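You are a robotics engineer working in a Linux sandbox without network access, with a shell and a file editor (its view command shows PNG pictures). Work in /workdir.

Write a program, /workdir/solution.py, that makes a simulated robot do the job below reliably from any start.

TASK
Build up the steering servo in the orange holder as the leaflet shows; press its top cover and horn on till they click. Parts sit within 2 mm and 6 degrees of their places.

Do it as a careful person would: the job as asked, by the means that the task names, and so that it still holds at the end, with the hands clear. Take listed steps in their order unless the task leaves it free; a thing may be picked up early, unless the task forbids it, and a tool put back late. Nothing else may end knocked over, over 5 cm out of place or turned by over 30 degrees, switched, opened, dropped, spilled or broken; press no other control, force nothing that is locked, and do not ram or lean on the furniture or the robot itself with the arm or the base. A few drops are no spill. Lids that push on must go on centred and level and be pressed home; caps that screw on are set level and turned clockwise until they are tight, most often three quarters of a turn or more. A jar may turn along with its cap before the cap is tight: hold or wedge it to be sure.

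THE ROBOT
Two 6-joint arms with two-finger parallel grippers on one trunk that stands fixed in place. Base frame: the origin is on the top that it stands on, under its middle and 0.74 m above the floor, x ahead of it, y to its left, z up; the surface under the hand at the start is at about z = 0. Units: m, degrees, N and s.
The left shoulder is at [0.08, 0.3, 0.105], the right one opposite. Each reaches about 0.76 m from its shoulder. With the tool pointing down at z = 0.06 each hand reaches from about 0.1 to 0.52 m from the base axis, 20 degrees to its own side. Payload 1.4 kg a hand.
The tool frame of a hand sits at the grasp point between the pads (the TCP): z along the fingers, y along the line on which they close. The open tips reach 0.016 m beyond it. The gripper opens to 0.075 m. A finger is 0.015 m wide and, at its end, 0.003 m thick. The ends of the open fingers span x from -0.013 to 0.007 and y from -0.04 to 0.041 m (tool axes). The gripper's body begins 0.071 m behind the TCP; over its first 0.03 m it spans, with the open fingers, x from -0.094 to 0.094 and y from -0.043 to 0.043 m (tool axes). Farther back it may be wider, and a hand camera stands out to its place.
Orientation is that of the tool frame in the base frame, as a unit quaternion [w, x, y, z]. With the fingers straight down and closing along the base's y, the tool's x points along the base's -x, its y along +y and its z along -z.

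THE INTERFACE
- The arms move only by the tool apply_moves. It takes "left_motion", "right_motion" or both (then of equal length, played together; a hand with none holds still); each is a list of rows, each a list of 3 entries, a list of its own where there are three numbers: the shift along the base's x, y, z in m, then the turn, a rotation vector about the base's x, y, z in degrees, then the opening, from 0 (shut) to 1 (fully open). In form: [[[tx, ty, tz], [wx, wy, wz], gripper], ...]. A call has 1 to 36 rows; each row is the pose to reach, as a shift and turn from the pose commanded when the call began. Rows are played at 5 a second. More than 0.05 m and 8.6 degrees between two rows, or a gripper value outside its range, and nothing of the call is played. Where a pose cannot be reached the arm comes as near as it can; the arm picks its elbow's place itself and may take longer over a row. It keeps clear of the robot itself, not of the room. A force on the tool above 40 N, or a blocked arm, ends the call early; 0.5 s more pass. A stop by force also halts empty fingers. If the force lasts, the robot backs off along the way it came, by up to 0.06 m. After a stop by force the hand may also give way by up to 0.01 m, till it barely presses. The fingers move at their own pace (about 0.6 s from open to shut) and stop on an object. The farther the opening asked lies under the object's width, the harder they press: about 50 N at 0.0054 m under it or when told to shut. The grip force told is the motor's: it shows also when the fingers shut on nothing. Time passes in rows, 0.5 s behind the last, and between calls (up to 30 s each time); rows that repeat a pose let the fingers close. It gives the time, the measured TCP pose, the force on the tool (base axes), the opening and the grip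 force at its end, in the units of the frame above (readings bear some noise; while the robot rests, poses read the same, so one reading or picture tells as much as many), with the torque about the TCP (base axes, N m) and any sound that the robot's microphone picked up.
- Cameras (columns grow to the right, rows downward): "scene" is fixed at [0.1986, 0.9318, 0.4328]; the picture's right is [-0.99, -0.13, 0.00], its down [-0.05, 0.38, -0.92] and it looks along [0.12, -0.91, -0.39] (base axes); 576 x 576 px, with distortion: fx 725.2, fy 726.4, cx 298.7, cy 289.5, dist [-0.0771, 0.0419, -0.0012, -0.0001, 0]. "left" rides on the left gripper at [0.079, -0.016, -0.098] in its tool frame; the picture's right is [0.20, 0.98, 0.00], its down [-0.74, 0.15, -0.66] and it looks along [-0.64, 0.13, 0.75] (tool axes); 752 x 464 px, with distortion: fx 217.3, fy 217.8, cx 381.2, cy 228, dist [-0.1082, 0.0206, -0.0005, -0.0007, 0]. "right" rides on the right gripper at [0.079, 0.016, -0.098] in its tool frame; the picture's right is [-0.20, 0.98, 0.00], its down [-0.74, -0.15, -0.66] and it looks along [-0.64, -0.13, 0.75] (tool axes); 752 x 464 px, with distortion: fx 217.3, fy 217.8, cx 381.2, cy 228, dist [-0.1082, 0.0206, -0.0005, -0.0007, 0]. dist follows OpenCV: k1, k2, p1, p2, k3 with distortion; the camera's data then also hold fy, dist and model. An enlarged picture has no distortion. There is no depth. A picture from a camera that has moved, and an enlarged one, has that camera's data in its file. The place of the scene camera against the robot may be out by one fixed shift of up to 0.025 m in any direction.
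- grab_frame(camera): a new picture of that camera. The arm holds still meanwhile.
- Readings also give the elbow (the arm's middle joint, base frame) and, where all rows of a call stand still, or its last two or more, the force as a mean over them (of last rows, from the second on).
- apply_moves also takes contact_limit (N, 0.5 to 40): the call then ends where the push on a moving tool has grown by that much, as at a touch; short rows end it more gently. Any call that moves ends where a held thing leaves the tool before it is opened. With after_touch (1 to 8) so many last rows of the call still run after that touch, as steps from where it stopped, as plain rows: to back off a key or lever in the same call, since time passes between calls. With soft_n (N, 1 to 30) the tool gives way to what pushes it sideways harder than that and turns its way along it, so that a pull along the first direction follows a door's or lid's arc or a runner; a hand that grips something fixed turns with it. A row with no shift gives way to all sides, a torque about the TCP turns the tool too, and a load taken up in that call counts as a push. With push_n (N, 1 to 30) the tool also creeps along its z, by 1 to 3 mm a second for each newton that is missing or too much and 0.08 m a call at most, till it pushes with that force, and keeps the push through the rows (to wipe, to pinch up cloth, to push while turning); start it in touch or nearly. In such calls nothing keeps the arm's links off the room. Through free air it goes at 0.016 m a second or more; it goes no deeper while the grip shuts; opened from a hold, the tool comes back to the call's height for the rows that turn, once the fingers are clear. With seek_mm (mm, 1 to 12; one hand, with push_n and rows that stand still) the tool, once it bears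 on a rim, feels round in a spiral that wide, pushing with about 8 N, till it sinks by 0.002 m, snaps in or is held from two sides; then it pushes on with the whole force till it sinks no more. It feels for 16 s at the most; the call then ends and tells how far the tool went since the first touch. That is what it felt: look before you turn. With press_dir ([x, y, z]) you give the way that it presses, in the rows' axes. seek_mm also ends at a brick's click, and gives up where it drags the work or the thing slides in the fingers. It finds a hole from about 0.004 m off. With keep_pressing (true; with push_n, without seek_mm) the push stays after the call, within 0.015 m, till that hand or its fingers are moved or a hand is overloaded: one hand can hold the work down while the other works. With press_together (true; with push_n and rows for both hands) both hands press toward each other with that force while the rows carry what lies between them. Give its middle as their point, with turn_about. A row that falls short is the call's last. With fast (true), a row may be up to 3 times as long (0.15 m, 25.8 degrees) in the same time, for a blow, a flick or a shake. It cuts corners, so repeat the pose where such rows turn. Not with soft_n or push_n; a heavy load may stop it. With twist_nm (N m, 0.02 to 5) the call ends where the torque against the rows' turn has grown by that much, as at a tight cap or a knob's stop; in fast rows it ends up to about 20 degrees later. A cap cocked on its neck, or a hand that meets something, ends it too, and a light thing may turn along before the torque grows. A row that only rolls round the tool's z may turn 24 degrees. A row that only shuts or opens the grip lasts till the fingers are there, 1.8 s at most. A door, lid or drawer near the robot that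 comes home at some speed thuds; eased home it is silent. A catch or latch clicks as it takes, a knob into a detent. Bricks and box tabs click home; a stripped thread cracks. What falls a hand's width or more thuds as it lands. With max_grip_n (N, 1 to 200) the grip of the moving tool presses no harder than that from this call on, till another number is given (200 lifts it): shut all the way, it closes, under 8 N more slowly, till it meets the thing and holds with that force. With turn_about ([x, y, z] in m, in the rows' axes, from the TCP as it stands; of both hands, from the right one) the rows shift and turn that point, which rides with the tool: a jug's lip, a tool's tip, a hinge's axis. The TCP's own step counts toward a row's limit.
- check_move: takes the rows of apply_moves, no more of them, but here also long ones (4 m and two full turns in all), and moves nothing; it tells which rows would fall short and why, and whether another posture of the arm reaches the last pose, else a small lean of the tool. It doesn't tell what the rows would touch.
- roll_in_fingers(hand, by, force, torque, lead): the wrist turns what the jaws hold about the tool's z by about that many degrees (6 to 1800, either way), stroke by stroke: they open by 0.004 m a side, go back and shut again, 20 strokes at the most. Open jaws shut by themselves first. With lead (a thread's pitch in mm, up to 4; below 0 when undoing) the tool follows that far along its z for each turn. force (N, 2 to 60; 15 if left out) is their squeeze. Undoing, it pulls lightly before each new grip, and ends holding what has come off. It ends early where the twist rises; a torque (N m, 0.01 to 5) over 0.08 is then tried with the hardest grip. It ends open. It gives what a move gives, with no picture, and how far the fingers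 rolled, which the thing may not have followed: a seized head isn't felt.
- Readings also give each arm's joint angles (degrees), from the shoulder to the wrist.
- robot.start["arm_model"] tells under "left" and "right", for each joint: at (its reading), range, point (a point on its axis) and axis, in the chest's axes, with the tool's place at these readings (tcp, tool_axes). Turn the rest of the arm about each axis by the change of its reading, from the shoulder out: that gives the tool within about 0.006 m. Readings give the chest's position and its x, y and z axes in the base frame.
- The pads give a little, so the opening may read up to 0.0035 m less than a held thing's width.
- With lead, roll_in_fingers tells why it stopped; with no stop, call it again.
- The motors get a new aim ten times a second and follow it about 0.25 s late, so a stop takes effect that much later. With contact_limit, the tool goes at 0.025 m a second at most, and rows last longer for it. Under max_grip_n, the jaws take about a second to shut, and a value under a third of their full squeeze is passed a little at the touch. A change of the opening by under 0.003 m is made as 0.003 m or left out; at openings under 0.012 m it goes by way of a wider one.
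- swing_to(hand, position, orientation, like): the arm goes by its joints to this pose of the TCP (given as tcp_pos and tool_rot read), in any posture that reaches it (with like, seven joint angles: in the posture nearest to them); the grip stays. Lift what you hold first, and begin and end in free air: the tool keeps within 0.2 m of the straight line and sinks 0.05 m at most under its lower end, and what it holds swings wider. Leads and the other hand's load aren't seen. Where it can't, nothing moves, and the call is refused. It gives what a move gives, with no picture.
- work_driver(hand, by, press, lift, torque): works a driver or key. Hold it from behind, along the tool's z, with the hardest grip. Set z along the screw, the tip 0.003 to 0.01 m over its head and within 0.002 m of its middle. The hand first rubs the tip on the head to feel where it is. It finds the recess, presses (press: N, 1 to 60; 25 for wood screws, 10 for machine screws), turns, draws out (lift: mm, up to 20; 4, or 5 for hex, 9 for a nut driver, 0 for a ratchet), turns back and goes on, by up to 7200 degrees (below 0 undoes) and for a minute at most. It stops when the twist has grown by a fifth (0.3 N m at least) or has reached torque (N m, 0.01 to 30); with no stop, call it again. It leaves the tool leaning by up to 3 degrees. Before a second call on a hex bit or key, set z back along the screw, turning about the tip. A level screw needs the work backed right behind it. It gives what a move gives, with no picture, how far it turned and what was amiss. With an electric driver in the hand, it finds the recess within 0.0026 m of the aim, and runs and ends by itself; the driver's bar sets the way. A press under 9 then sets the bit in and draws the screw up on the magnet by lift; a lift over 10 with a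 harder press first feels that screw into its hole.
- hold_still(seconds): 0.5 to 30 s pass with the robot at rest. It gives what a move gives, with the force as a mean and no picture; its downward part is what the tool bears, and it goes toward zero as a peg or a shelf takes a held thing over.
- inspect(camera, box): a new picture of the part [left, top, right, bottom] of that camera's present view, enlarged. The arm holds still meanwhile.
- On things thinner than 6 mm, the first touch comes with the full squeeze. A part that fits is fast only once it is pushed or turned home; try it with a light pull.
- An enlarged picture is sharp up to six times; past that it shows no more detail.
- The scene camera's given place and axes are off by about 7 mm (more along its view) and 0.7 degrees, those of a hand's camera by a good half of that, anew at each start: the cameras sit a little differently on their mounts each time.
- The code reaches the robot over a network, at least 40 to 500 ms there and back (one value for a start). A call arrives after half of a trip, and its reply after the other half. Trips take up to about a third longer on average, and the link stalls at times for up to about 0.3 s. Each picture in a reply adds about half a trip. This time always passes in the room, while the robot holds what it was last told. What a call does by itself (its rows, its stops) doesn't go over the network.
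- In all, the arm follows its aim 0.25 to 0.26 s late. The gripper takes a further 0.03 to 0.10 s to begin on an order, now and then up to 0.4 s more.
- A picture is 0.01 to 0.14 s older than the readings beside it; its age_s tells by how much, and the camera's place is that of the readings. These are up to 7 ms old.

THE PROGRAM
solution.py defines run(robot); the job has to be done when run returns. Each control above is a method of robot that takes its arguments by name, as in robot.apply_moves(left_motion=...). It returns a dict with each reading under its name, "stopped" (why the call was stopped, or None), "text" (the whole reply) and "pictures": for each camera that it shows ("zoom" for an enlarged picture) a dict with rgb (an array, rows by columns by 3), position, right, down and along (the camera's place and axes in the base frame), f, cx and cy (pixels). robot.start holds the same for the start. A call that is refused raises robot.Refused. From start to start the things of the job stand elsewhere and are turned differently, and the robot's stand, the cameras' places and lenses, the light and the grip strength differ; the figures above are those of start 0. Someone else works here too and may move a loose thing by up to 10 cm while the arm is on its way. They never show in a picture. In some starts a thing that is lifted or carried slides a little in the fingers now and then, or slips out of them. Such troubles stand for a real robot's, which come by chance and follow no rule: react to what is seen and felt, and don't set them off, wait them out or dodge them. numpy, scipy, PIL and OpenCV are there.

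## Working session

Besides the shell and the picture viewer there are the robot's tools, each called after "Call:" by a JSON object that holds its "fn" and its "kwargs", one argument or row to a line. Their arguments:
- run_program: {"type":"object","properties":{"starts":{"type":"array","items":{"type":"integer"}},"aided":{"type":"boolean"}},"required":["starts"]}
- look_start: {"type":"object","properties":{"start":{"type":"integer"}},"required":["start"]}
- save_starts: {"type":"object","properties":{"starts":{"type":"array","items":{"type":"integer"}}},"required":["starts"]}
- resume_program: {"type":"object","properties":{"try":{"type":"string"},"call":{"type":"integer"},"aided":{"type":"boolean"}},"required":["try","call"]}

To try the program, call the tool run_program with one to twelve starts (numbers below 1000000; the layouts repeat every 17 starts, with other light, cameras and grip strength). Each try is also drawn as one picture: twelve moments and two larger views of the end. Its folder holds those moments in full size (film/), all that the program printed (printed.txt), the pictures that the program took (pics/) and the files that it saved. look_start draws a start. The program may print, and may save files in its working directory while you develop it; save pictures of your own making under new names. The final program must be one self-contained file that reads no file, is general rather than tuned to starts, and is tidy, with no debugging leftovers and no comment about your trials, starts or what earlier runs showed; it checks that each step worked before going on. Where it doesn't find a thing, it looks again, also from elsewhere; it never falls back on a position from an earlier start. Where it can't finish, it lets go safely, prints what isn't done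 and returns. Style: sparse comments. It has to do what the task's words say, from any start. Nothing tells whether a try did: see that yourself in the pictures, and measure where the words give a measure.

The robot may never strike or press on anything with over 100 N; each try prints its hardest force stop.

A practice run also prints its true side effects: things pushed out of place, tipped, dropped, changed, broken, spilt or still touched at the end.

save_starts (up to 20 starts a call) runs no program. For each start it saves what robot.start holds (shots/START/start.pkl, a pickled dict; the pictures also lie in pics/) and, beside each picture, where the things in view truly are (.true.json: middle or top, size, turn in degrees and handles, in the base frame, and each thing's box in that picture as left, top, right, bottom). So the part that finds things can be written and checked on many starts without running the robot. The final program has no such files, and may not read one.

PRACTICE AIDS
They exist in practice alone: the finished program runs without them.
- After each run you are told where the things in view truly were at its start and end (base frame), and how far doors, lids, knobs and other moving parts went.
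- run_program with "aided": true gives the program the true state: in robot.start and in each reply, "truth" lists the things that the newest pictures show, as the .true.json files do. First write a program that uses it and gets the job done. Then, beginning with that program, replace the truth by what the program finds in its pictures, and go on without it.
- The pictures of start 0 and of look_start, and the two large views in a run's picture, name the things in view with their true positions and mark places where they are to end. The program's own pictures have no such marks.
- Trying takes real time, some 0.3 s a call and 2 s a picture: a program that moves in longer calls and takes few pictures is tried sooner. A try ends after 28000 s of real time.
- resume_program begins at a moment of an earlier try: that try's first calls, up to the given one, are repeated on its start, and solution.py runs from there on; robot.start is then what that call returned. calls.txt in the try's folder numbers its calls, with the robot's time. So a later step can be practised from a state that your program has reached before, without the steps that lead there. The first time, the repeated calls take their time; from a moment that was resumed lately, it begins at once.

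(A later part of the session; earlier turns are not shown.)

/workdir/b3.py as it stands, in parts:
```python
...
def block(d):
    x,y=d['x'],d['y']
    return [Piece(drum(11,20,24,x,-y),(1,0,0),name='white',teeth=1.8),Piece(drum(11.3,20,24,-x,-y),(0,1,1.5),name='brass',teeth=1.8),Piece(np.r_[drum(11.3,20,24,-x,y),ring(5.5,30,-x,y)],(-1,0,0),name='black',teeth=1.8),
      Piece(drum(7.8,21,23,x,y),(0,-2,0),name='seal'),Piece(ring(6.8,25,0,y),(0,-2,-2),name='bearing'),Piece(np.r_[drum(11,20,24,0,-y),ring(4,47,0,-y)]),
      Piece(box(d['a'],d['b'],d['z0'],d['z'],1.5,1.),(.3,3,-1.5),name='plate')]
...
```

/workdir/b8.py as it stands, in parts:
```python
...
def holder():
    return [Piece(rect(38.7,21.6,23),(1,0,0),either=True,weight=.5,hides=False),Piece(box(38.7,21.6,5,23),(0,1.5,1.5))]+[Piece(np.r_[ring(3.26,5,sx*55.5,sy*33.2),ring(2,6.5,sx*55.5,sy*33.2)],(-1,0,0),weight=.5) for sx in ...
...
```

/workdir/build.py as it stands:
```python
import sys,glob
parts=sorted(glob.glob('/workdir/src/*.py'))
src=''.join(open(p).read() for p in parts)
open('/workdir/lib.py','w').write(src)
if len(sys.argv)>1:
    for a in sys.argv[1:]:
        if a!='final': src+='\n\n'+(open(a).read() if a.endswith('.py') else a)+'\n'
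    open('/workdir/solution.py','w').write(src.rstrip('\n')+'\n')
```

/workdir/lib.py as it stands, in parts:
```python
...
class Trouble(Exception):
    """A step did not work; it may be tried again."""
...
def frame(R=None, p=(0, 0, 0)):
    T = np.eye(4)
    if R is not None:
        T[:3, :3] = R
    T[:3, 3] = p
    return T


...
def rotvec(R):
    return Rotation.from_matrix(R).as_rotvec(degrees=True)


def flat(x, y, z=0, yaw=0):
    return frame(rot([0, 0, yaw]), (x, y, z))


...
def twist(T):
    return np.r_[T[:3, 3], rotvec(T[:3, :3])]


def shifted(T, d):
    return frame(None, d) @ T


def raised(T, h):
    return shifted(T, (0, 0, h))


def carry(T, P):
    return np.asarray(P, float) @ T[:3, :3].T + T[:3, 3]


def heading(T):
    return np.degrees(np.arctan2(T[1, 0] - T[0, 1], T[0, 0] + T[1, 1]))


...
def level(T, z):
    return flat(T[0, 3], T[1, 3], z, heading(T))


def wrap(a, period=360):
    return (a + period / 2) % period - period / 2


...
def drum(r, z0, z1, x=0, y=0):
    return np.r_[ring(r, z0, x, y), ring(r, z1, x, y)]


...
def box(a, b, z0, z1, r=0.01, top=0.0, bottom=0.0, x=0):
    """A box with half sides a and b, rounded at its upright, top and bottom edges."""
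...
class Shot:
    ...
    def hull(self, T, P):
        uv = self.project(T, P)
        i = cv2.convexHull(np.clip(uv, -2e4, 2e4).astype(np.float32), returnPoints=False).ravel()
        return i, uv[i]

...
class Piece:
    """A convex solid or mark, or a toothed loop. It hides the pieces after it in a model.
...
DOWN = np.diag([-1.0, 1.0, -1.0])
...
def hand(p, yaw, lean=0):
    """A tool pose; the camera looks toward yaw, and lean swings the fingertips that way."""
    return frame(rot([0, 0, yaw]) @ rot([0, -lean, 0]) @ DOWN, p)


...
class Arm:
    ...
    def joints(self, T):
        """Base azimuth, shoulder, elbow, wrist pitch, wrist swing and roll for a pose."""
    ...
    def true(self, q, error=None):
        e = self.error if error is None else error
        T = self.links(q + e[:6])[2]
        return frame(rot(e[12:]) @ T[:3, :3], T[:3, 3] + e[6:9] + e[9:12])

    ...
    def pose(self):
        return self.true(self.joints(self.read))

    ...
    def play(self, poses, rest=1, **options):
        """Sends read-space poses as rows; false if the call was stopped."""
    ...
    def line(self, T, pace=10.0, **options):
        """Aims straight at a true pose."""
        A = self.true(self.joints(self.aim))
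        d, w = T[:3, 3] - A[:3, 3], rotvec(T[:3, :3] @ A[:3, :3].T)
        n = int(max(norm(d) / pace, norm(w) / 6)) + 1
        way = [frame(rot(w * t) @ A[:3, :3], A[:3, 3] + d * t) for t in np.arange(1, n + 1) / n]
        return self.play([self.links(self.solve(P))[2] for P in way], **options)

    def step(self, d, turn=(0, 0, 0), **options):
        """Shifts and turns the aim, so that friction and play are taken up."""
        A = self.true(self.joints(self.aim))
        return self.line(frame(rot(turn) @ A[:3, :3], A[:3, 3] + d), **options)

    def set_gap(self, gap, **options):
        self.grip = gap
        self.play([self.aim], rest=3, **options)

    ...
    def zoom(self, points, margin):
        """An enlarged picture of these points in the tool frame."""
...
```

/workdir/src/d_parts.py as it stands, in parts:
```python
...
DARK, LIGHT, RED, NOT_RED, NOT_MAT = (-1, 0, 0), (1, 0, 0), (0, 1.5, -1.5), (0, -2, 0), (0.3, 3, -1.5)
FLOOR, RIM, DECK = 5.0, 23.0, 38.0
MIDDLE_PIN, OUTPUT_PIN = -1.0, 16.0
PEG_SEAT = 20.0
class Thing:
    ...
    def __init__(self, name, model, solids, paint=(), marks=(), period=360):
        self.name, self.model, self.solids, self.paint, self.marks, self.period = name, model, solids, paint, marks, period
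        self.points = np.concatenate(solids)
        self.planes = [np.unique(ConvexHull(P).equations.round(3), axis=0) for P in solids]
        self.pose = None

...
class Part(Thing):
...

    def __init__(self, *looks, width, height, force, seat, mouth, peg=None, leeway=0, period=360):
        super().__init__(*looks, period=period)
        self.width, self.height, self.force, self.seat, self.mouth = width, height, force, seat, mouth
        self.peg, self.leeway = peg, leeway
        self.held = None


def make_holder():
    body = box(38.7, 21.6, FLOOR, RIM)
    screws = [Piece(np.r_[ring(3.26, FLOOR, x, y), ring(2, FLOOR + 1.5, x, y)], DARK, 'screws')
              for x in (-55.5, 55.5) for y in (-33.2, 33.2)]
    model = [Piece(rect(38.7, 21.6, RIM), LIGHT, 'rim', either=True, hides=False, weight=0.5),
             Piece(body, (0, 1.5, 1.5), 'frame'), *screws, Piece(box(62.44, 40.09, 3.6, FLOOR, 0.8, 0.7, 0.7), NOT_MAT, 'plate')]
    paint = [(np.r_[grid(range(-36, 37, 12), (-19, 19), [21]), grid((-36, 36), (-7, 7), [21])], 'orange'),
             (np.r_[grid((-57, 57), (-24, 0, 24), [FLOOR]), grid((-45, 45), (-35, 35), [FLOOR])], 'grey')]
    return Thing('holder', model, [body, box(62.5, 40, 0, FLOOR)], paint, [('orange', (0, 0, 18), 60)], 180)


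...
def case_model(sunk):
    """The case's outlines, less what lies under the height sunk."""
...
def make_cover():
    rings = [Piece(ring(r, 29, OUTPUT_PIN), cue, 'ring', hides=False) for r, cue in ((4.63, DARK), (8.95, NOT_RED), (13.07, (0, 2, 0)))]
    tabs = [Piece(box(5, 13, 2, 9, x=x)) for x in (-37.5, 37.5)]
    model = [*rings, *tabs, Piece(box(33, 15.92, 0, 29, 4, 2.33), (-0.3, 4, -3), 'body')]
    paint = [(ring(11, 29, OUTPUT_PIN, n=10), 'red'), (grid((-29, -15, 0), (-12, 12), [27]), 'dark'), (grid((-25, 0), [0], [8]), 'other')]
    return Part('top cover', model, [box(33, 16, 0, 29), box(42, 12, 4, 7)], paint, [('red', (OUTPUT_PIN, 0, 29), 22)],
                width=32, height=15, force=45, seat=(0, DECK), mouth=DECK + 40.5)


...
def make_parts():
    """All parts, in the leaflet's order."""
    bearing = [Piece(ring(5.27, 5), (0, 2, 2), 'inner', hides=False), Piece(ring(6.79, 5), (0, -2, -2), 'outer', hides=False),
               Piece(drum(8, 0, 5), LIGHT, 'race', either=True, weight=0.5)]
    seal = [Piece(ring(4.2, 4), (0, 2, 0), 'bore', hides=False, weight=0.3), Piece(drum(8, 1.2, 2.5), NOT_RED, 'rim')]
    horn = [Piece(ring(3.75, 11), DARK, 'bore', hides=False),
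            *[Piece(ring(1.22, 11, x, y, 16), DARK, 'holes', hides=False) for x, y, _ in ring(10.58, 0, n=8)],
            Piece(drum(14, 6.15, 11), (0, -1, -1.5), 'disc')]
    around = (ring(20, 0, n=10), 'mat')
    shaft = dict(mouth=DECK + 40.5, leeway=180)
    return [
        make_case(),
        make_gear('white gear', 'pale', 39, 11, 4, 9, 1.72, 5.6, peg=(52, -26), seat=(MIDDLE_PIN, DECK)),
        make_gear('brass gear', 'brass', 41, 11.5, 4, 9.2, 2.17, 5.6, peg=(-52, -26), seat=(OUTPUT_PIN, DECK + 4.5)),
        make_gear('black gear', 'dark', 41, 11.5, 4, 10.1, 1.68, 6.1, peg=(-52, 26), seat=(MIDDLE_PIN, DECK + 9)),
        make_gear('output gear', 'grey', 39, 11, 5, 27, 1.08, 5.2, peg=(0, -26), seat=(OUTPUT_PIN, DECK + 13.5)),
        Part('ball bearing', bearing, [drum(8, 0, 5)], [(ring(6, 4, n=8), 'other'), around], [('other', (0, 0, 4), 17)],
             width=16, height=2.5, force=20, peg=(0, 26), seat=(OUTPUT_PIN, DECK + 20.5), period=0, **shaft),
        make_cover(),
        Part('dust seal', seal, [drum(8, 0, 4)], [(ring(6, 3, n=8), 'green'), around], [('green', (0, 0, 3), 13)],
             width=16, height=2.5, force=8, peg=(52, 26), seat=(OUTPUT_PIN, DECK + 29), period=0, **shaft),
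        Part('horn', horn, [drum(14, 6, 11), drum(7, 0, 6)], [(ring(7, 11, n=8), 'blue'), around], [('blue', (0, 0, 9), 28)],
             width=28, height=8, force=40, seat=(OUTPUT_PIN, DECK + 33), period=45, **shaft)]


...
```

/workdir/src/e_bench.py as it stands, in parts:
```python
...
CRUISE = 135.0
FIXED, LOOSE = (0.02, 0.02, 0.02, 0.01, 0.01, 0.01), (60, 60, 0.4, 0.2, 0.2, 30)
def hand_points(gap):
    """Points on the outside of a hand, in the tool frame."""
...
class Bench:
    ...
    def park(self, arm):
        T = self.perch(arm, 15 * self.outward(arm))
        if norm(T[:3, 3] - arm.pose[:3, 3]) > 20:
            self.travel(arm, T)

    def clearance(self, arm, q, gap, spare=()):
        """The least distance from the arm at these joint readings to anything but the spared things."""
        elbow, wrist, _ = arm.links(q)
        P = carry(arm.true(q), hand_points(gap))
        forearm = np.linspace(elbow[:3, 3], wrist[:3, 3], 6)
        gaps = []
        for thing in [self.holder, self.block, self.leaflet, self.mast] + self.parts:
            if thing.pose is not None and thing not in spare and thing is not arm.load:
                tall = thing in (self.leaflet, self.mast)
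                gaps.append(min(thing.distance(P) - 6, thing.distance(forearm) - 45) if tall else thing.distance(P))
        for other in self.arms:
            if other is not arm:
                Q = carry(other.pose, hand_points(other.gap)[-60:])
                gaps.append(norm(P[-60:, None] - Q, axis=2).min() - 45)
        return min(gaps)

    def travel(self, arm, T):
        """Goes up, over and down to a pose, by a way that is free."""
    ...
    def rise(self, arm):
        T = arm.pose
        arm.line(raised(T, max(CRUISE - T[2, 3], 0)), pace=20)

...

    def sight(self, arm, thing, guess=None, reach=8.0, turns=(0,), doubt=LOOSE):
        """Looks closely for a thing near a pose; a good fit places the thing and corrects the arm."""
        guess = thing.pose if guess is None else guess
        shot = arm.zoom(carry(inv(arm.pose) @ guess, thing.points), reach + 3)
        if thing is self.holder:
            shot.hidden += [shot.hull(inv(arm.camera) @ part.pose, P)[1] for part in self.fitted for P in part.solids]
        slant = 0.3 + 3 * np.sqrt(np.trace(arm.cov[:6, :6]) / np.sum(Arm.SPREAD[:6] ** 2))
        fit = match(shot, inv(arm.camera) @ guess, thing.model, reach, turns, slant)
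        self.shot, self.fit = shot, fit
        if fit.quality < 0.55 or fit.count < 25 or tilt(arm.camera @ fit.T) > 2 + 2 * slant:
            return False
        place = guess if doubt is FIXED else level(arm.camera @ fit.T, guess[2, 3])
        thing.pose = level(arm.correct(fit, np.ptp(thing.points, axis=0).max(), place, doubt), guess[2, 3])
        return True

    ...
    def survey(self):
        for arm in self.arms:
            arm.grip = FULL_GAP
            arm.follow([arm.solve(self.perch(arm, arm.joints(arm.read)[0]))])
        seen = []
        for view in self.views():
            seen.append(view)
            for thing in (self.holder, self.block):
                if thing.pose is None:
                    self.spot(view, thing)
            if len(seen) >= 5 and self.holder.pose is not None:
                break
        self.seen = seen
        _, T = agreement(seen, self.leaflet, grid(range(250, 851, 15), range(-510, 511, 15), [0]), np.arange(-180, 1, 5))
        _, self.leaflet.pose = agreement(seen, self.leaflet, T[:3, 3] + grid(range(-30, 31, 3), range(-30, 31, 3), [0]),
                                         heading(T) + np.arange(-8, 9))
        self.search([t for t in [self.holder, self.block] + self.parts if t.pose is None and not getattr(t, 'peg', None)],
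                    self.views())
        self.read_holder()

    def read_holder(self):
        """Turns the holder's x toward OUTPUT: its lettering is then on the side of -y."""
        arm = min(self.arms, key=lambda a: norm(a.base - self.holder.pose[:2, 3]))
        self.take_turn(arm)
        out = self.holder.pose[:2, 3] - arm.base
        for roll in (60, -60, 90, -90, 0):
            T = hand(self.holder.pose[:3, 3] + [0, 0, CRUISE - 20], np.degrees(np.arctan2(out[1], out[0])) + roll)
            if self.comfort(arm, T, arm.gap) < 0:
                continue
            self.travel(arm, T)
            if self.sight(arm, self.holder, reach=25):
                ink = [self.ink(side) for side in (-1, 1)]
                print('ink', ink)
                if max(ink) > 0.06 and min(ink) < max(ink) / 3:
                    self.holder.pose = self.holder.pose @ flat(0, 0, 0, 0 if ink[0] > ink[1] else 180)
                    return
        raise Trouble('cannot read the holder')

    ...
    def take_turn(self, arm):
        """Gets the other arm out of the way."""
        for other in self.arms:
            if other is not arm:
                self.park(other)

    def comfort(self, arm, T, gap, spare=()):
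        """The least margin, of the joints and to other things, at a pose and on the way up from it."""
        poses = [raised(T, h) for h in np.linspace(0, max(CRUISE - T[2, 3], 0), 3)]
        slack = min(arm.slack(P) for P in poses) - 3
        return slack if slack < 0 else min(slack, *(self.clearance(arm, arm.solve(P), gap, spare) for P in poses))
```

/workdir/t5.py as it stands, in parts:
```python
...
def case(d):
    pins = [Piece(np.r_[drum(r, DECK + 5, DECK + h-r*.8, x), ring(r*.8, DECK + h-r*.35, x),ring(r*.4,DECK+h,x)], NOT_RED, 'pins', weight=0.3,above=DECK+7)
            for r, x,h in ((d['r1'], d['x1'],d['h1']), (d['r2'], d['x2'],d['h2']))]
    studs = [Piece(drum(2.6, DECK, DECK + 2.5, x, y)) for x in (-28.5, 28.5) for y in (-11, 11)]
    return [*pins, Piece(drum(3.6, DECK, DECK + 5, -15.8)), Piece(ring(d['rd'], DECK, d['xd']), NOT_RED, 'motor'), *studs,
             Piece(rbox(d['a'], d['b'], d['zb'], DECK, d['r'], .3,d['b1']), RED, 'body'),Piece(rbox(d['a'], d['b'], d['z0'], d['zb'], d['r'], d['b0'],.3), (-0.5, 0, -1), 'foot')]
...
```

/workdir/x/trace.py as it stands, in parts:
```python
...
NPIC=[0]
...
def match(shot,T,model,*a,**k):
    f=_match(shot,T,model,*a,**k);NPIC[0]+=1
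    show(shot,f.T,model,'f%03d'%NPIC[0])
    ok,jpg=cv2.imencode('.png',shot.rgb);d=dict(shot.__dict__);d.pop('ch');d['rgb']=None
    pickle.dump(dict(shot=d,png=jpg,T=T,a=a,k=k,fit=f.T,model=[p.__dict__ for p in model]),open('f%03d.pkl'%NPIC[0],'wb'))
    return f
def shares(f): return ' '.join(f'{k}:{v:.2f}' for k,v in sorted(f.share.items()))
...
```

```bash
cd /workdir && python3 - <<'EOF'
import re
p='src/d_parts.py';s=open(p).read()
s=s.replace("FLOOR, RIM, DECK = 5.0, 23.0, 38.0","FLOOR, RIM, DECK = 6.0, 24.0, 38.0")
s=s.replace("box(62.44, 40.09, 3.6, FLOOR,","box(62.44, 40.09, FLOOR - 1.4, FLOOR,")
s=s.replace("seat=(OUTPUT_PIN, DECK + 20.5), period=0","seat=(OUTPUT_PIN, DECK + 21.2), period=0")
s=s.replace("Piece(drum(8, 0, 5), LIGHT, 'race'","Piece(drum(8, 0.6, 5), LIGHT, 'race'")
s=s.replace("def __init__(self, *looks, width, height, force, seat, mouth, peg=None, leeway=0, period=360):","def __init__(self, *looks, width, height, force, seat, mouth, peg=None, leeway=0, period=360, clicks=False):")
s=s.replace("self.peg, self.leeway = peg, leeway","self.peg, self.leeway, self.clicks = peg, leeway, clicks")
s=s.replace("seat=(0, DECK), mouth=DECK + 40.5)","seat=(0, DECK), mouth=DECK + 40.5, clicks=True)")
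s=s.replace("period=45, **shaft)","period=45, clicks=True, **shaft)")
s=s.replace("width=16, height=2.5, force=8","width=16, height=3, force=8")
open(p,'w').write(s)
p='src/e_bench.py';s=open(p).read()
s=s.replace("""        if thing is self.holder:
            shot.hidden += [shot.hull(inv(arm.camera) @ part.pose, P)[1] for part in self.fitted for P in part.solids]
""","""        if thing is self.holder:
            self.mask(arm, shot, self.fitted)
""")
s=s.replace("""    def sight(self, arm, thing""","""    def mask(self, arm, shot, things):
        shot.hidden += [shot.hull(inv(arm.camera) @ thing.pose, P)[1] for thing in things for P in thing.solids]

    def sight(self, arm, thing""")
s=s.replace("                print('ink', ink)\n","").replace("        self.seen = seen\n","")
s=s.replace("""        P = carry(arm.true(q), hand_points(gap))
""","""        P = hand_points(gap)
        P = carry(arm.true(q), np.r_[carry(arm.load.held, arm.load.points[::4]), P] if arm.load else P)
""")
open(p,'w').write(s)
EOF
cat > src/f_job.py <<'EOF'
# ---------------------------------------------------------------- the job

PAD = np.array([2.0, 0.0, 13.0])
DOWN4 = frame(DOWN)


class Job(Bench):

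    def grasp(self, part, pose, yaw, lean):
        """The tool pose that holds a part standing at this pose."""
        return hand(carry(pose, (0, 0, part.height)), yaw, lean) @ frame(None, -PAD)

    def seat(self, part):
        if part is self.case:
            return raised(self.holder.pose, FLOOR)
        return self.case.pose @ flat(part.seat[0], 0, part.seat[1])

    def plan(self, part):
        """The arm, the lean and the hand's yaws for taking and for fitting a part."""
        options, seat, axis = [], self.seat(part), heading(self.holder.pose)
        for arm, lean in itertools.product(self.arms, (0, 10, 20, 30, 38)):
            def rate(pose, yaw, spare):
                return min(self.comfort(arm, self.grasp(part, pose, yaw, lean), part.width + 16, spare), 12)

            built = [part, self.holder] + self.fitted
            if part.leeway == 0:
                pairs = [(heading(part.pose) + a, axis + a) for a in (0, 180)]
                rated = [(min(rate(part.pose, a, [part]), rate(seat, b, built)), a, b) for a, b in pairs]
            else:
                out = part.pose[:2, 3] - arm.base
                takes = np.degrees(np.arctan2(out[1], out[0])) + np.arange(-105, 106, 15)
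                take = max((rate(part.pose, a, [part]) - abs(i - 7) * 0.1, a) for i, a in enumerate(takes))
                turns = [a for a in range(-180, 180, 15) if abs(wrap(a, 180)) <= part.leeway]
                if part.period == 45:
                    turns = np.arange(-180, 180, 45) + wrap(take[1] - heading(part.pose), 45)
                put = max((rate(seat, axis + a, built) - abs(wrap(a, 180)) * 0.02 - 0.5 * (abs(a) > 90), axis + a) for a in turns)
                rated = [(min(take[0], put[0]) + 0.1 * (take[0] + put[0]), take[1], put[1])]
            options += [(r - lean * 0.12 - (arm is not self.arms[0]), arm, lean, a, b) for r, a, b in rated]
        return max(options, key=lambda o: o[0])

    def over(self, T):
        return raised(T, max(CRUISE - T[2, 3], 0))

    def glide(self, arm, T, sink=None, **options):
        """Moves the tool toward a pose by what is missing, or by sink in height. Small turns only add play."""
        now = arm.pose
        d, turn = T[:3, 3] - now[:3, 3], rotvec(T[:3, :3] @ now[:3, :3].T)
        d[2] = d[2] if sink is None else -sink
        return arm.step(d, turn * (norm(turn) > 0.7), **options)

    def take(self, part):
        if part.peg:
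            part.pose = self.block.pose @ flat(*part.peg, PEG_SEAT)
        _, arm, lean, yaw, put = self.plan(part)
        self.take_turn(arm)
        arm.grip = part.width + 16
        self.travel(arm, self.over(self.grasp(part, part.pose, yaw, lean)))
        if part.peg:
            if not self.sight(arm, self.block, reach=25, turns=(-3, 0, 3)):
                raise Trouble('the peg block is not where it was')
            part.pose = self.block.pose @ flat(*part.peg, PEG_SEAT)
        elif not self.sight(arm, part, reach=25, turns=(-6, 0, 6)):
            raise Trouble(f'the {part.name} is not where it was')
        arm.line(raised(self.grasp(part, part.pose, yaw, lean), 22), pace=20)
        for attempt in range(6):
            if not self.sight(arm, part, reach=4, doubt=(3, 3, 0.2, 0.1, 0.1, 5)):
                raise Trouble(f'the {part.name} is not where it was')
            if not part.leeway:
                yaw += wrap(heading(part.pose) - yaw, 180)
            goal = self.grasp(part, part.pose, yaw, lean)
            miss = twist(inv(goal) @ arm.pose)
            if (np.abs(miss[:3]) < np.array([1.5, 0.8, 1.0]) + 0.1 * attempt).all():
                break
            self.glide(arm, goal, sink=arm.true(arm.joints(arm.aim))[2, 3] - goal[2, 3] if attempt == 0 else None)
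        arm.set_gap(0, max_grip_n=part.force)
        stood = inv(arm.pose) @ part.pose
        part.held, arm.load = shifted(stood, (0, -stood[1, 3], 0)), part
        arm.step((0, 0, 12), pace=4)
        self.rise(arm)
        return arm, put

    def check_load(self, arm):
        """Sees how the part sits in the fingers."""
        part, arm.load = arm.load, None
        shot = arm.zoom(carry(part.held, part.points), 4)
        arm.load = part
        self.fit = fit = match(shot, inv(arm.mount) @ part.held, part.model, 3, slant=3)
        if fit.quality < 0.5:
            raise Trouble(f'the {part.name} is not in the fingers')
        part.held = arm.mount @ fit.T

    def stance(self, arm, height):
        """The tool pose that holds the load upright over its seat."""
        part, seat = arm.load, self.seat(arm.load)
        if part.leeway:
            turn = heading(inv(seat) @ arm.pose @ part.held)
            seat = seat @ flat(0, 0, 0, turn - (wrap(turn, 45) if part.period == 45 else 0))
        return raised(seat, height) @ inv(part.held)

    def gauge(self, arm):
        """How far the load is from its seat, and how far the hand lags above its aim."""
        if not self.sight(arm, self.holder, reach=4, doubt=FIXED):
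            raise Trouble('the holder cannot be seen')
        held = arm.load.held
        return twist(inv(self.stance(arm, 0) @ held) @ arm.pose @ held), arm.read[2, 3] - arm.aim[2, 3]

    def bring(self, arm, yaw):
        part = arm.load
        self.check_load(arm)
        goal = self.seat(part)
        if part.leeway:
            goal = flat(*goal[:3, 3], heading(arm.pose @ part.held) + yaw - heading(arm.pose @ DOWN4))
        self.travel(arm, raised(goal, max(CRUISE - (goal @ inv(part.held))[2, 3], part.mouth - part.seat[1] + 16)) @ inv(part.held))
        self.check_load(arm)
        if not self.sight(arm, self.holder, reach=20, doubt=FIXED):
            raise Trouble('the holder cannot be seen')

    def insert(self, arm):
        part = arm.load
        mouth = part.mouth - part.seat[1]
        arm.line(self.stance(arm, mouth + 9), pace=15)
        for attempt in range(8):
            miss, lag = self.gauge(arm)
            if miss[2] < mouth + 6 and norm(miss[:2]) < 0.5 + 0.07 * attempt:
                break
            self.glide(arm, self.stance(arm, 0), sink=miss[2] - lag - mouth - 3.5, pace=3)
        arm.step((0, 0, lag - 8), pace=2)
        for attempt in range(16):
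            miss, lag = self.gauge(arm)
            if miss[2] < 1.2 or lag > 4.5:
                break
            self.glide(arm, self.stance(arm, 0), sink=max(min(6 - lag, miss[2] - lag + 3), 1.5), pace=2)
        return miss, lag

    def press(self, arm):
        for force in (10, 16, 22, 30):
            arm.play([arm.aim] * 10, push_n=force, press_dir=[0, 0, -1])
            print(force, arm.reply['text'])
            self.gauge(arm)
            if 'click' in arm.reply['text']:
                break
        arm.aim = arm.read
        
    def release(self, arm):
        part = arm.load
        arm.step((0, 0, max(arm.read[2, 3] - arm.aim[2, 3] - 1, 0)))
        part.pose = level(arm.pose @ part.held, 0)
        part.pose[:3, 3] = self.seat(part)[:3, 3]
        arm.set_gap(part.width + 7)
        arm.load = None
        arm.step((0, 0, 25), pace=8)

    def check_seat(self, arm, part):
        if part is self.case:
            part.model = case_model(RIM - FLOOR + 1)
        self.sight(arm, self.holder, reach=4, doubt=FIXED)
        shot = arm.zoom(carry(inv(arm.pose) @ part.pose, part.points), 8)
        self.fit = fit = match(shot, inv(arm.camera) @ part.pose, part.model, 6, np.arange(0, part.period, 2) if part.peg and part.period else (0,), 0.5)
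        miss = twist(inv(part.pose) @ arm.camera @ fit.T)
        if part is self.case:
            part.pose = level(arm.camera @ fit.T, FLOOR)
        self.fitted.append(part)
        return miss


def run(robot):
    job = Job(robot)
    job.survey()
    for part in job.parts:
        arm, yaw = job.take(part)
        job.bring(arm, yaw)
        job.insert(arm)
        if part.clicks:
            job.press(arm)
        job.release(arm)
        job.check_seat(arm, part)
    job.park(job.arms[0])
EOF
cat >> x/trace.py <<'EOF'
def hook(cls,name,after):
    old=getattr(cls,name,None)
    if old is None: return
    def new(self,*a,**k):
        try: r=old(self,*a,**k)
        except Trouble as e:
            print('  !',name,e);raise
        after(self,r,*a,**k);return r
    setattr(cls,name,new)
hook(Job,'plan',lambda s,r,part,*a,**k:print('== plan',part.name,round(r[0],1),r[1].side,np.array(r[2:]),'t',s.arms[0].reply['time']))
hook(Job,'gauge',lambda s,r,arm:print('    at',r[0],'lag %.1f'%r[1],arm.force,'gap',arm.gap))
hook(Job,'check_load',lambda s,r,arm,*a,**k:print(f'    load f{NPIC[0]:03d} q={s.fit.quality:.2f}',arm.load.held[:3,3],'tilt',rotvec((arm.pose@arm.load.held)[:3,:3]@level(arm.pose@arm.load.held,0)[:3,:3].T)[:2],shares(s.fit),'gap',arm.gap))
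hook(Job,'check_seat',lambda s,r,arm,part:print(f'    set f{NPIC[0]:03d} q={s.fit.quality:.2f}',r,shares(s.fit)))
hook(Job,'take',lambda s,r,part,*a:print('    took',part.held[:3,3]))
def played(s,r,*a,**k):
    extra=[l for l in s.reply['text'].split('\n') if not l.startswith(('time','left_','right_','chest','left joints','right joints'))]
    if extra or not r: print('    >>',s.reply['stopped'],extra)
hook(Arm,'play',played)
EOF
python3 build.py x/trace.py
```

```text
(no output)
```

Call:
{"fn": "run_program", "kwargs": {
  "starts": [0]
}}

```text
start 0: the program crashed; ended at 375 s after 330 calls; force stops 1, the hardest at 40 N; side effects: sv seal is still touched; picture: runs/014_start0/film.png
truly, at the start (base frame, m): servo case middle [0.268, -0.006, 0.03], turned 123.0 degrees; servo gear middle [0.356, 0.273, 0.024], turned -123.0 degrees; servo gear middle [0.413, 0.36, 0.025], turned -123.0 degrees; servo gear middle [0.457, 0.331, 0.025], turned -123.0 degrees; output gear middle [0.385, 0.317, 0.034], turned -123.0 degrees; ball bearing middle [0.428, 0.288, 0.023], turned -123.0 degrees; dust seal middle [0.399, 0.245, 0.022], turned -123.0 degrees; servo top cover middle [0.221, -0.107, 0.015], turned 56.0 degrees; servo horn middle [0.324, 0.209, 0.006], turned -69.0 degrees; peg block middle [0.406, 0.302, 0.013], turned -123.0 degrees; notebook middle [0.191, -0.438, 0.007], turned -143.0 degrees; leaflet middle [0.562, 0.001, 0.133], turned -126.0 degrees
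truly, at the end (base frame, m): servo case middle [0.318, 0.099, 0.036], turned -135.0 degrees; servo gear middle [0.319, 0.1, 0.048], turned 86.0 degrees; servo gear middle [0.319, 0.1, 0.058], turned -96.0 degrees; output gear middle [0.307, 0.088, 0.071], turned 39.0 degrees; ball bearing middle [0.307, 0.088, 0.067], turned -17.0 degrees; dust seal middle [0.397, 0.244, 0.117], turned -124.0 degrees; servo top cover middle [0.318, 0.099, 0.059], turned -135.0 degrees; servo horn middle [0.324, 0.209, 0.006], turned -69.0 degrees; peg block middle [0.406, 0.302, 0.013], turned -123.0 degrees; notebook middle [0.191, -0.438, 0.007], turned -143.0 degrees; leaflet middle [0.562, 0.001, 0.133], turned -126.0 degrees
ts limit at 40 N (the readings are from after the stop); the commanded pose is now the measured one']
    >> None ['stops so far: 1, the hardest at 40 N']
  f137 l holder ok q=0.94 n=362 (310.1,97.2,6.8 yaw -133.9 tilt 0.4) fix 6.1/0.2 [frame:0.99 plate:0.98 rim:0.98 screws:0.71]
    set f138 q=0.58 [2.71 0.09 2.69 0.13 0.21 0.62] body:0.38 ring:0.70
== plan dust seal 9.1 left [   0.     80.99 -148.78] t 354.5
    >> None ['stops so far: 1, the hardest at 40 N']
    >> None ['stops so far: 1, the hardest at 40 N']
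  f139 l peg block ok q=0.99 n=137 (393.0,307.3,-0.4 yaw -121.9 tilt 0.5) fix 0.7/0.2 [slab:0.99]
    >> None ['stops so far: 1, the hardest at 40 N']
  f140 l dust seal ok q=0.72 n=89 (386.8,247.9,20.1 yaw -122.4 tilt 0.5) fix 0.3/0.1 [bore:0.17 rim:1.00]
    >> None ['stops so far: 1, the hardest at 40 N']
  f141 l dust seal ok q=0.71 n=97 (386.3,246.9,19.7 yaw -123.2 tilt 0.5) fix 0.1/0.1 [bore:0.15 rim:1.00]
    >> None ['stops so far: 1, the hardest at 40 N']
  f142 l dust seal ok q=0.68 n=93 (386.3,245.9,20.3 yaw -124.1 tilt 0.5) fix 0.2/0.0 [bore:0.07 rim:1.00]
    >> None ['stops so far: 1, the hardest at 40 N']
  f143 l dust seal ok q=0.70 n=94 (386.4,245.8,20.0 yaw -124.4 tilt 0.5) fix 0.0/0.0 [bore:0.11 rim:1.00]
    >> None ['stops so far: 1, the hardest at 40 N']
  f144 l dust seal ok q=0.71 n=93 (386.6,246.3,19.7 yaw -124.7 tilt 0.5) fix 0.1/0.0 [bore:0.14 rim:1.00]
    >> None ['stops so far: 1, the hardest at 40 N']
  f145 l dust seal ok q=0.74 n=96 (386.4,247.1,19.9 yaw -125.1 tilt 0.4) fix 0.0/0.0 [bore:0.23 rim:1.00]
    >> None ['stops so far: 1, the hardest at 40 N']
    >> None ['stops so far: 1, the hardest at 40 N']
    >> None ['stops so far: 1, the hardest at 40 N']
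    took [ 0.95  0.   16.64]
  ! check_load the dust seal is not in the fingers
Traceback (most recent call last):
  File "solution.py", line 1029, in run
    job.bring(arm, yaw)
    ~~~~~~~~~^^^^^^^^^^
  File "solution.py", line 967, in bring
    self.check_load(arm)
    ~~~~~~~~~~~~~~~^^^^^
  File "solution.py", line 1070, in new
    try: r=old(self,*a,**k)
           ~~~^^^^^^^^^^^^^
  File "solution.py", line 947, in check_load
    raise Trouble(f'the {part.name} is not in the fingers')
<run_path>.Trouble: the dust seal is not in the fingers
```

```bash
cd /workdir && grep -v "holder ok\|stops so far: 1, the hardest at 40 N'\]$" runs/014_start0/printed.txt | cut -c1-330 | head -190
```

```text
  f002 l peg block ok q=1.00 n=197 (393.8,305.0,1.2 yaw -122.4 tilt 0.4) fix 0.9/0.2 [slab:1.00]
  f003 l case ok q=0.81 n=189 (263.7,-5.0,0.5 yaw 124.0 tilt 0.6) fix 0.4/0.2 [body:0.93 foot:0.56 motor:1.00 pins:0.73]
  f004 l top cover ok q=0.95 n=296 (218.1,-108.4,0.7 yaw 56.2 tilt 0.3) fix 0.1/0.2 [body:0.92 ring:0.99]
  f005 l horn ok q=0.98 n=182 (318.2,211.1,-2.3 yaw 21.3 tilt 0.2) fix 0.7/0.1 [bore:1.00 disc:0.94 holes:1.00]
== plan case 8.1 left [ 10.   304.07  46.21] t 28.4
  f007 l case ok q=0.97 n=179 (257.7,-7.2,2.1 yaw 124.2 tilt 0.7) fix 1.9/0.2 [body:1.00 foot:0.96 motor:1.00 pins:0.79]
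  f008 l case ok q=0.96 n=271 (257.1,-7.2,0.7 yaw 124.1 tilt 0.5) fix 0.7/0.3 [body:0.99 foot:0.98 motor:1.00 pins:0.79]
  f009 l case ok q=0.96 n=267 (258.1,-6.4,0.2 yaw 124.0 tilt 0.4) fix 0.2/0.2 [body:1.00 foot:1.00 motor:1.00 pins:0.76]
  f010 l case ok q=0.95 n=264 (258.0,-6.4,0.0 yaw 123.9 tilt 0.2) fix 0.1/0.1 [body:0.99 foot:1.00 motor:1.00 pins:0.70]
    took [ 5.53  0.   38.31]
    load f011 q=0.88 [ 5.93 -0.26 37.64] tilt [1.3  1.03] body:1.00 foot:0.85 motor:0.95 pins:0.63 gap 31.4
    load f012 q=0.80 [ 5.74 -0.26 37.86] tilt [0.51 0.49] body:0.87 foot:1.00 motor:1.00 pins:0.35 gap 31.4
    at [ 0.06 -1.1  25.47 -0.36  0.04  0.23] lag -1.7 [ 0.7  0.  -0.1] gap 31.4
    at [-0.69  0.64 20.78 -0.39  0.01  0.24] lag -0.5 [-0.3 -1.  -0.5] gap 31.4
    at [-0.7   0.56 20.74 -0.42 -0.01  0.19] lag -0.7 [-0.2  0.8 -0.9] gap 31.4
    at [-0.47 -0.78 19.82 -0.67 -0.03  0.29] lag -1.6 [ 0.  -0.9 -0.8] gap 31.4
    at [ 0.02 -0.62 18.06 -0.13 -0.12 -0.02] lag -3.4 [ 1.4 -0.7 -1.3] gap 31.4
    at [-0.08 -0.25  9.85  0.27 -0.17 -0.03] lag -0.4 [-0.3 -0.3 -0.2] gap 31.4
    at [ 0.03  0.27  3.51  0.12 -0.23 -0.05] lag -0.1 [-0.7  1.  -0.9] gap 31.4
    at [ 0.03 -0.02  0.35  0.28 -0.18 -0.01] lag 2.7 [ 0.4 -0.5  2.3] gap 31.4
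    set f023 q=0.95 [-0.58 -0.36 -0.06 -0.26 -0.08  0.06] body:1.00 motor:1.00 pins:0.76
== plan white gear 8.7 left [   0.     -5.06 -148.79] t 66.3
  f024 l peg block ok q=0.97 n=155 (391.7,307.0,0.4 yaw -122.3 tilt 0.6) fix 0.7/0.3 [slab:0.97]
  f025 l white gear ok q=0.99 n=171 (341.6,276.6,20.1 yaw -122.3 tilt 0.4) fix 0.1/0.1 [bore:1.00 teeth:0.99]
  f026 l white gear ok q=0.98 n=170 (341.3,275.3,19.9 yaw -122.6 tilt 0.3) fix 0.1/0.0 [bore:1.00 teeth:0.97]
  f027 l white gear ok q=0.97 n=170 (341.0,275.7,20.0 yaw -122.4 tilt 0.2) fix 0.0/0.0 [bore:1.00 teeth:0.97]
  f028 l white gear ok q=0.98 n=171 (340.9,275.8,20.1 yaw -122.4 tilt 0.2) fix 0.0/0.0 [bore:1.00 teeth:0.98]
    took [ 2.01  0.   13.99]
    load f029 q=0.84 [ 1.49  0.06 13.81] tilt [2.05 0.56] bore:1.00 teeth:0.80 gap 20.7
    load f030 q=0.84 [ 1.32  0.11 14.07] tilt [-0.09  0.  ] bore:0.47 teeth:0.91 gap 20.7
    at [-1.12 -0.72 32.18 -0.24 -0.13 -0.  ] lag 2.2 [ 0.3 -0.1  0.2] gap 20.7
    at [-0.36 -0.14 25.47 -0.14 -0.2  -0.  ] lag 1.0 [ 0.  -0.2  0.6] gap 20.7
    at [-0.42 -0.06 19.45 -0.37 -0.15 -0.  ] lag 2.0 [-0.2  0.1  0.1] gap 20.7
    at [-0.39 -0.04 15.5  -0.36 -0.19 -0.  ] lag 2.3 [0.3 0.  1.2] gap 20.7
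    at [-0.29  0.08 11.42 -0.32 -0.24 -0.  ] lag 2.2 [ 0.6 -0.9  0.8] gap 20.7
    at [-0.14  0.15  7.11 -0.36 -0.2  -0.  ] lag 1.5 [-0.7 -0.4  0.4] gap 20.7
    at [-0.06  0.21  3.61 -0.35 -0.25  0.  ] lag 2.5 [-0.9  0.7  0. ] gap 20.7
    at [-0.14  0.18  3.32 -0.36 -0.27  0.  ] lag 5.5 [-0.4 -1.   4.7] gap 20.7
    set f041 q=0.82 [-0.31 -0.89  1.39  0.14  0.01  3.65] bore:0.35 teeth:0.87
== plan brass gear 8.0 left [   0.    100.71 -148.79] t 108.0
  f042 l peg block ok q=1.00 n=219 (393.0,306.7,-1.6 yaw -122.1 tilt 0.5) fix 1.5/0.4 [slab:1.00]
  f043 l brass gear ok q=0.90 n=167 (399.1,362.8,20.1 yaw -122.4 tilt 0.3) fix 0.2/0.0 [bore:0.95 teeth:0.90]
  f044 l brass gear ok q=0.94 n=175 (399.0,362.9,19.5 yaw -122.4 tilt 0.4) fix 0.2/0.1 [bore:1.00 teeth:0.93]
  f045 l brass gear ok q=0.94 n=176 (398.8,363.0,20.0 yaw -122.4 tilt 0.2) fix 0.0/0.0 [bore:1.00 teeth:0.93]
    took [ 0.48  0.   12.7 ]
    load f046 q=0.84 [ 0.75  0.14 11.86] tilt [-1.03  5.01] bore:0.46 teeth:0.93 gap 22.2
    load f047 q=0.79 [ 0.59  0.18 12.09] tilt [-0.16  0.09] bore:0.00 teeth:0.97 gap 22.2
    at [ 0.31 -0.85 27.32  0.03  0.02 -0.  ] lag 2.2 [-0.1 -0.5  0.2] gap 22.2
    at [-0.93  0.03 20.58  0.17  0.21  0.  ] lag 0.5 [ 0.1 -0.2  0.4] gap 22.2
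    at [-0.89 -0.05 20.4   0.22  0.23  0.  ] lag 0.4 [0.5 0.4 0.6] gap 22.2
    at [-0.45 -0.29 20.07  0.31  0.3  -0.  ] lag 0.3 [-1.4  1.2  0.2] gap 22.2
    at [ 0.61 -0.71 13.1   0.32  0.31 -0.  ] lag 1.1 [-1.2  1.6 -1.2] gap 22.2
    at [ 0.58 -0.6   8.44  0.18  0.21  0.  ] lag 1.4 [-0.1  0.4  0.2] gap 22.2
    at [ 0.33 -0.42  3.55  0.25  0.11 -0.  ] lag 1.2 [ 0.  -0.5 -0.1] gap 22.2
    at [ 0.34 -0.41  1.48  0.22 -0.02  0.  ] lag 3.8 [ 1.2 -0.8  2.4] gap 22.2
    at [ 0.37 -0.37  1.45  0.15 -0.04 -0.  ] lag 5.1 [ 0.  -1.4  4.5] gap 22.2
    set f059 q=0.72 [ 0.34 -0.58  0.95  0.17  0.04  3.4 ] bore:0.19 teeth:0.79
== plan black gear 6.7 left [10.    5.52 31.21] t 159.2
  f060 l peg block ok q=1.00 n=229 (392.4,306.4,-1.2 yaw -122.3 tilt 0.5) fix 1.6/0.4 [slab:1.00]
  f061 l black gear ok q=0.87 n=144 (442.3,334.9,20.0 yaw -122.3 tilt 0.5) fix 0.0/0.1 [bore:1.00 teeth:0.85]
  f062 l black gear ok q=0.91 n=141 (442.0,334.6,19.5 yaw -122.5 tilt 0.4) fix 0.3/0.1 [bore:1.00 teeth:0.90]
  f063 l black gear ok q=0.94 n=144 (441.8,334.4,19.7 yaw -122.5 tilt 0.3) fix 0.2/0.1 [bore:1.00 teeth:0.93]
    took [ 1.92  0.   13.17]
    load f064 q=0.87 [ 2.41 -0.06 12.29] tilt [-1.42  0.41] bore:1.00 teeth:0.84 gap 21.8
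    load f065 q=0.83 [ 2.29 -0.06 12.42] tilt [0.07 0.26] bore:1.00 teeth:0.79 gap 21.8
    at [ 0.6   0.93 21.33  0.18 -0.01 -0.  ] lag 0.8 [-0.1 -0.3  1. ] gap 21.8
    at [-0.29 -0.63 15.31  0.03  0.05 -0.  ] lag -0.2 [-0.4  0.2 -0.9] gap 21.8
    at [-0.25 -0.64 15.34  0.05  0.06 -0.  ] lag -0.2 [-0.5  0.3  0. ] gap 21.8
    at [ 0.28  0.42 15.07  0.05  0.05 -0.  ] lag -0.5 [-1.4  1.2 -0.3] gap 21.8
    at [ 0.6  -0.08  9.34  0.04 -0.08 -0.  ] lag 2.2 [ 0.1 -0.2  0.9] gap 21.8
    at [ 0.5  -0.06  5.02  0.11 -0.18 -0.  ] lag 1.7 [-0.7 -0.5  0.2] gap 21.8
    at [ 0.49 -0.1   1.58  0.23 -0.23 -0.  ] lag 2.8 [-0.6 -0.3  1.1] gap 21.8
    at [ 0.45 -0.08  0.77  0.23 -0.24 -0.  ] lag 3.6 [-0.1 -0.6  1.7] gap 21.8
    set f076 q=0.76 [ 0.57 -0.16  1.09 -0.16 -0.12  0.05] bore:0.12 teeth:0.83
== plan output gear 8.9 left [   0.     48.78 -148.78] t 199.9
  f077 l peg block ok q=1.00 n=199 (391.8,306.1,-0.4 yaw -122.3 tilt 0.7) fix 0.4/0.4 [slab:1.00]
  f078 l output gear ok q=0.88 n=122 (369.9,318.3,20.5 yaw -122.4 tilt 0.4) fix 0.4/0.1 [bore:1.00 teeth:0.87]
  f079 l output gear ok q=0.90 n=126 (369.5,318.5,19.9 yaw -122.4 tilt 0.3) fix 0.1/0.1 [bore:1.00 teeth:0.89]
  f080 l output gear ok q=0.85 n=119 (369.7,318.7,19.6 yaw -122.4 tilt 0.3) fix 0.2/0.1 [bore:1.00 teeth:0.84]
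    took [ 1.52  0.   13.29]
    load f081 q=0.88 [ 1.74  0.03 12.85] tilt [0.37 1.33] bore:1.00 teeth:0.86 gap 20.7
    load f082 q=0.95 [ 1.62  0.03 12.99] tilt [0.1  0.28] bore:1.00 teeth:0.94 gap 20.7
    at [-0.45  1.   17.02  0.19  0.04  0.  ] lag 0.6 [ 1.9 -0.1  0.5] gap 20.7
    at [-0.44 -1.13 12.26  0.06 -0.06 -0.  ] lag 1.3 [0.  0.4 0. ] gap 20.7
    at [-0.51  0.87 10.67  0.38 -0.07  0.  ] lag -0.1 [ 0.1 -0.5 -0.6] gap 20.7
    at [-0.32  0.76 10.57  0.42 -0.1  -0.  ] lag -0.4 [-1.2  1.2 -1.1] gap 20.7
    at [-0.23 -0.27 11.05  0.41 -0.09 -0.  ] lag -0.0 [-1.   0.  -0.5] gap 20.7
    at [ 0.34 -0.9   4.48  0.43 -0.13 -0.  ] lag 1.4 [ 0.2 -0.4 -0.4] gap 20.7
    at [ 0.41 -0.86  1.29  0.31 -0.1   0.  ] lag 2.9 [0.  0.7 2.4] gap 20.7
    at [ 0.38 -0.82  1.2   0.08 -0.15 -0.  ] lag 4.4 [ 0.2 -0.5  2.5] gap 20.7
    at [ 0.37 -0.69  1.15 -0.47 -0.27 -0.  ] lag 5.6 [-0.6 -0.7  4. ] gap 20.7
    set f094 q=0.80 [ 0.52 -0.77  1.5   0.25 -0.09  0.09] bore:1.00 teeth:0.78
== plan ball bearing 8.4 left [   0.    103.56 -148.78] t 242.3
  f095 l peg block ok q=0.96 n=159 (393.2,306.5,-0.5 yaw -122.1 tilt 0.5) fix 0.6/0.4 [slab:0.96]
  f096 l ball bearing ok q=0.93 n=186 (415.5,290.4,19.5 yaw -122.7 tilt 0.4) fix 0.1/0.0 [inner:1.00 outer:1.00 race:0.82]
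  f097 l ball bearing ok q=0.89 n=200 (414.7,290.9,18.9 yaw -122.5 tilt 0.6) fix 0.4/0.0 [inner:0.96 outer:0.92 race:0.83]
  f098 l ball bearing ok q=0.85 n=192 (414.5,290.3,19.4 yaw -122.1 tilt 0.5) fix 0.2/0.1 [inner:0.91 outer:0.86 race:0.81]
    took [ 2.3   0.   14.03]
    load f099 q=0.88 [ 1.07  0.16 15.54] tilt [1.67 1.24] inner:0.81 outer:0.83 race:1.00 gap 15.2
    load f100 q=0.89 [ 1.06  0.18 15.6 ] tilt [-0.11  0.47] inner:0.86 outer:0.81 race:1.00 gap 15.2
    at [ 1.12 -0.55 30.75  0.11  0.18  0.  ] lag 2.6 [0.3 0.4 0.8] gap 15.2
    at [-0.06  0.08 24.45  0.25  0.33 -0.  ] lag 1.6 [-0.1 -0.1  1. ] gap 15.2
    at [-0.33  0.02 17.6   0.26  0.19 -0.  ] lag 1.3 [ 0.7 -0.7  0.1] gap 15.2
    at [-0.23 -0.6  13.74  0.16  0.14  0.  ] lag 2.1 [ 0.4 -0.6  0.7] gap 15.2
    at [-0.53 -0.47  9.22  0.18  0.11 -0.  ] lag 1.6 [ 0.1  0.7 -0.3] gap 15.2
    at [ 0.22 -0.34  5.03  0.17  0.1   0.  ] lag 1.9 [0.4 0.3 0.9] gap 15.2
    at [ 0.32 -0.28  1.86  0.15 -0.06  0.  ] lag 2.8 [-0.4 -0.5  0.6] gap 15.2
    at [ 0.31 -0.32 -0.22  0.07 -0.12  0.  ] lag 2.9 [ 0.  -0.6  1.5] gap 15.2
    set f111 q=0.75 [ 0.88  0.39  0.85 -0.08  0.12 -0.61] inner:0.73 outer:0.80 race:0.71
== plan top cover 7.1 left [ 20.   236.29  46.22] t 292.7
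  f112 l top cover ok q=0.99 n=195 (211.2,-111.7,2.1 yaw 56.6 tilt 0.6) fix 1.3/0.2 [body:1.00 ring:0.99]
  f113 l top cover ok q=0.97 n=304 (212.5,-110.9,1.0 yaw 57.0 tilt 0.5) fix 0.9/0.3 [body:0.97 ring:0.97]
  f114 l top cover ok q=0.85 n=262 (210.7,-111.4,0.4 yaw 56.8 tilt 0.2) fix 0.3/0.1 [body:0.89 ring:0.82]
  f115 l top cover ok q=0.83 n=257 (210.9,-111.2,0.2 yaw 56.8 tilt 0.0) fix 0.2/0.0 [body:0.92 ring:0.74]
    took [ 6.36  0.   25.61]
    load f116 q=0.72 [ 6.07 -0.25 25.26] tilt [0.4  0.05] body:0.72 ring:0.72 gap 31.4
    load f117 q=0.78 [ 5.79 -0.19 25.22] tilt [ 0.57 -0.21] body:0.76 ring:0.79 gap 31.4
    at [ 0.32  1.1  49.39 -0.29  0.02  0.09] lag -0.2 [ 1.3 -0.1  1. ] gap 31.4
    at [ 0.18 -0.65 43.77 -0.19  0.08  0.05] lag -0.1 [ 0.3 -1.7  0.1] gap 31.4
    at [ 0.15 -0.69 43.7  -0.23  0.1   0.09] lag -0.2 [0.1 0.1 0.3] gap 31.4
    at [-0.47 -0.46 43.89 -0.25  0.04  0.19] lag -0.2 [-1.  -0.3 -1.1] gap 31.4
    at [-0.49  0.06 36.65 -0.1   0.12  0.15] lag 0.7 [ 0.1  0.3 -0.3] gap 31.4
    at [-0.46  0.03 31.74  0.03  0.18  0.15] lag 1.1 [ 0.7 -0.9  0.7] gap 31.4
    at [-0.44 -0.72 27.03 -0.05  0.11  0.12] lag 1.3 [ 0.1 -0.6  0. ] gap 31.4
    at [-0.59  1.12 23.28  0.11  0.18  0.17] lag 2.3 [-0.1  0.9  0.6] gap 31.4
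    at [-0.4  -0.42 19.26 -0.11  0.16  0.3 ] lag 1.9 [-0.4 -0.3  0.9] gap 31.4
    at [-0.18  0.2  15.66  0.05  0.19  0.28] lag 2.5 [0.4 0.6 0.7] gap 31.4
    at [-0.32  0.35 10.76  0.02  0.08  0.32] lag 1.1 [ 0.8 -0.7  0.4] gap 31.4
    at [-0.25  0.13  7.04  0.06  0.11  0.32] lag 2.3 [0.4 0.1 0.1] gap 31.4
    at [ 0.84 -0.01  2.98  0.26  0.01  0.29] lag 2.0 [ 0.  -0.5  0.2] gap 31.4
    at [0.67 0.17 2.44 0.28 0.   0.26] lag 5.4 [0.3 0.  3.5] gap 31.4
10 time: 340.9
left_tcp_pos: [0.3131, 0.0872, 0.0729]
left_tool_rot: [0.158, -0.392, 0.906, 0.024]
left_contact_force: [-0.1, -0.1, 10.5]
left_mean force: [-0.34, -1.05, 9.05]
left_ft_torque: [0.17, 0.11, 0.03]
left_opening: 0.0314
left_finger_force: 50.4
left_joint angles: [41.5, 9.1, 0.0, 105.6, 60.0, 107.7, 87.5]
left_elbow: [0.106, 0.259, 0.3658]
right_tcp_pos: [0.2328, -0.3468, 0.1747]
right_tool_rot: [0.085, 0.13, 0.988, -0.012]
right_contact_force: [0.9, -0.5, 0.0]
right_mean force: [0.11, -0.13, -0.04]
right_ft_torque: [0.0, 0.0, 0.0]
right_opening: 0.0751
right_finger_force: 0.1
right_joint angles: [-15.1, -18.3, 0.0, 107.5, 81.0, 90.1, -0.1]
right_elbow: [-0.001, -0.284, 0.3558]
left joints allow a turn about the tool's z of: [220.0, -30.0]
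chest position: [-0.0, -0.0, 0.105]
chest axes: [[1.0, 0.0, 0.0001], [0.0, 1.0, 0.0], [-0.0001, 0.0, 1.0]]
    at [0.56 0.43 1.8  1.18 0.14 0.03] lag 4.3 [-0.34 -1.05  9.05] gap 31.4
    >> None ['heard: snap']
16 time: 344.1
left_tcp_pos: [0.3118, 0.0877, 0.0717]
left_tool_rot: [0.162, -0.39, 0.906, 0.02]
left_contact_force: [-1.0, 0.1, 17.2]
left_mean force: [-1.51, -0.65, 14.71]
left_ft_torque: [0.36, 0.3, 0.07]
left_opening: 0.0314
left_finger_force: 50.0
left_joint angles: [41.7, 8.3, 0.0, 106.9, 58.8, 107.8, 87.4]
left_elbow: [0.1031, 0.2611, 0.3659]
right_tcp_pos: [0.2328, -0.3468, 0.1747]
right_tool_rot: [0.085, 0.13, 0.988, -0.012]
right_contact_force: [0.1, -0.2, -0.2]
right_mean force: [-0.05, 0.1, -0.22]
right_ft_torque: [-0.01, 0.03, -0.01]
right_opening: 0.0751
right_finger_force: 0.1
right_joint angles: [-15.1, -18.3, 0.0, 107.5, 81.0, 90.1, -0.1]
right_elbow: [-0.001, -0.284, 0.3558]
left joints allow a turn about the tool's z of: [220.0, -30.0]
chest position: [-0.0, -0.0, 0.105]
chest axes: [[1.0, 0.0, 0.0002], [0.0, 1.0, 0.0001], [-0.0002, -0.0001, 1.0]]
heard: snap
    at [ 0.9  -0.52  1.26  1.8   0.39 -0.25] lag 3.1 [-1.51 -0.65 14.71] gap 31.4
22 time: 347.2
left_tcp_pos: [0.3116, 0.0882, 0.0711]
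left_tool_rot: [0.163, -0.39, 0.906, 0.017]
left_contact_force: [-2.8, -0.3, 21.6]
left_mean force: [-2.7, -0.14, 21.09]
left_ft_torque: [0.44, 0.42, 0.09]
left_opening: 0.0314
left_finger_force: 49.5
left_joint angles: [41.6, 8.0, 0.0, 107.4, 58.3, 107.8, 87.2]
left_elbow: [0.1019, 0.262, 0.3659]
right_tcp_pos: [0.2328, -0.3468, 0.1747]
```

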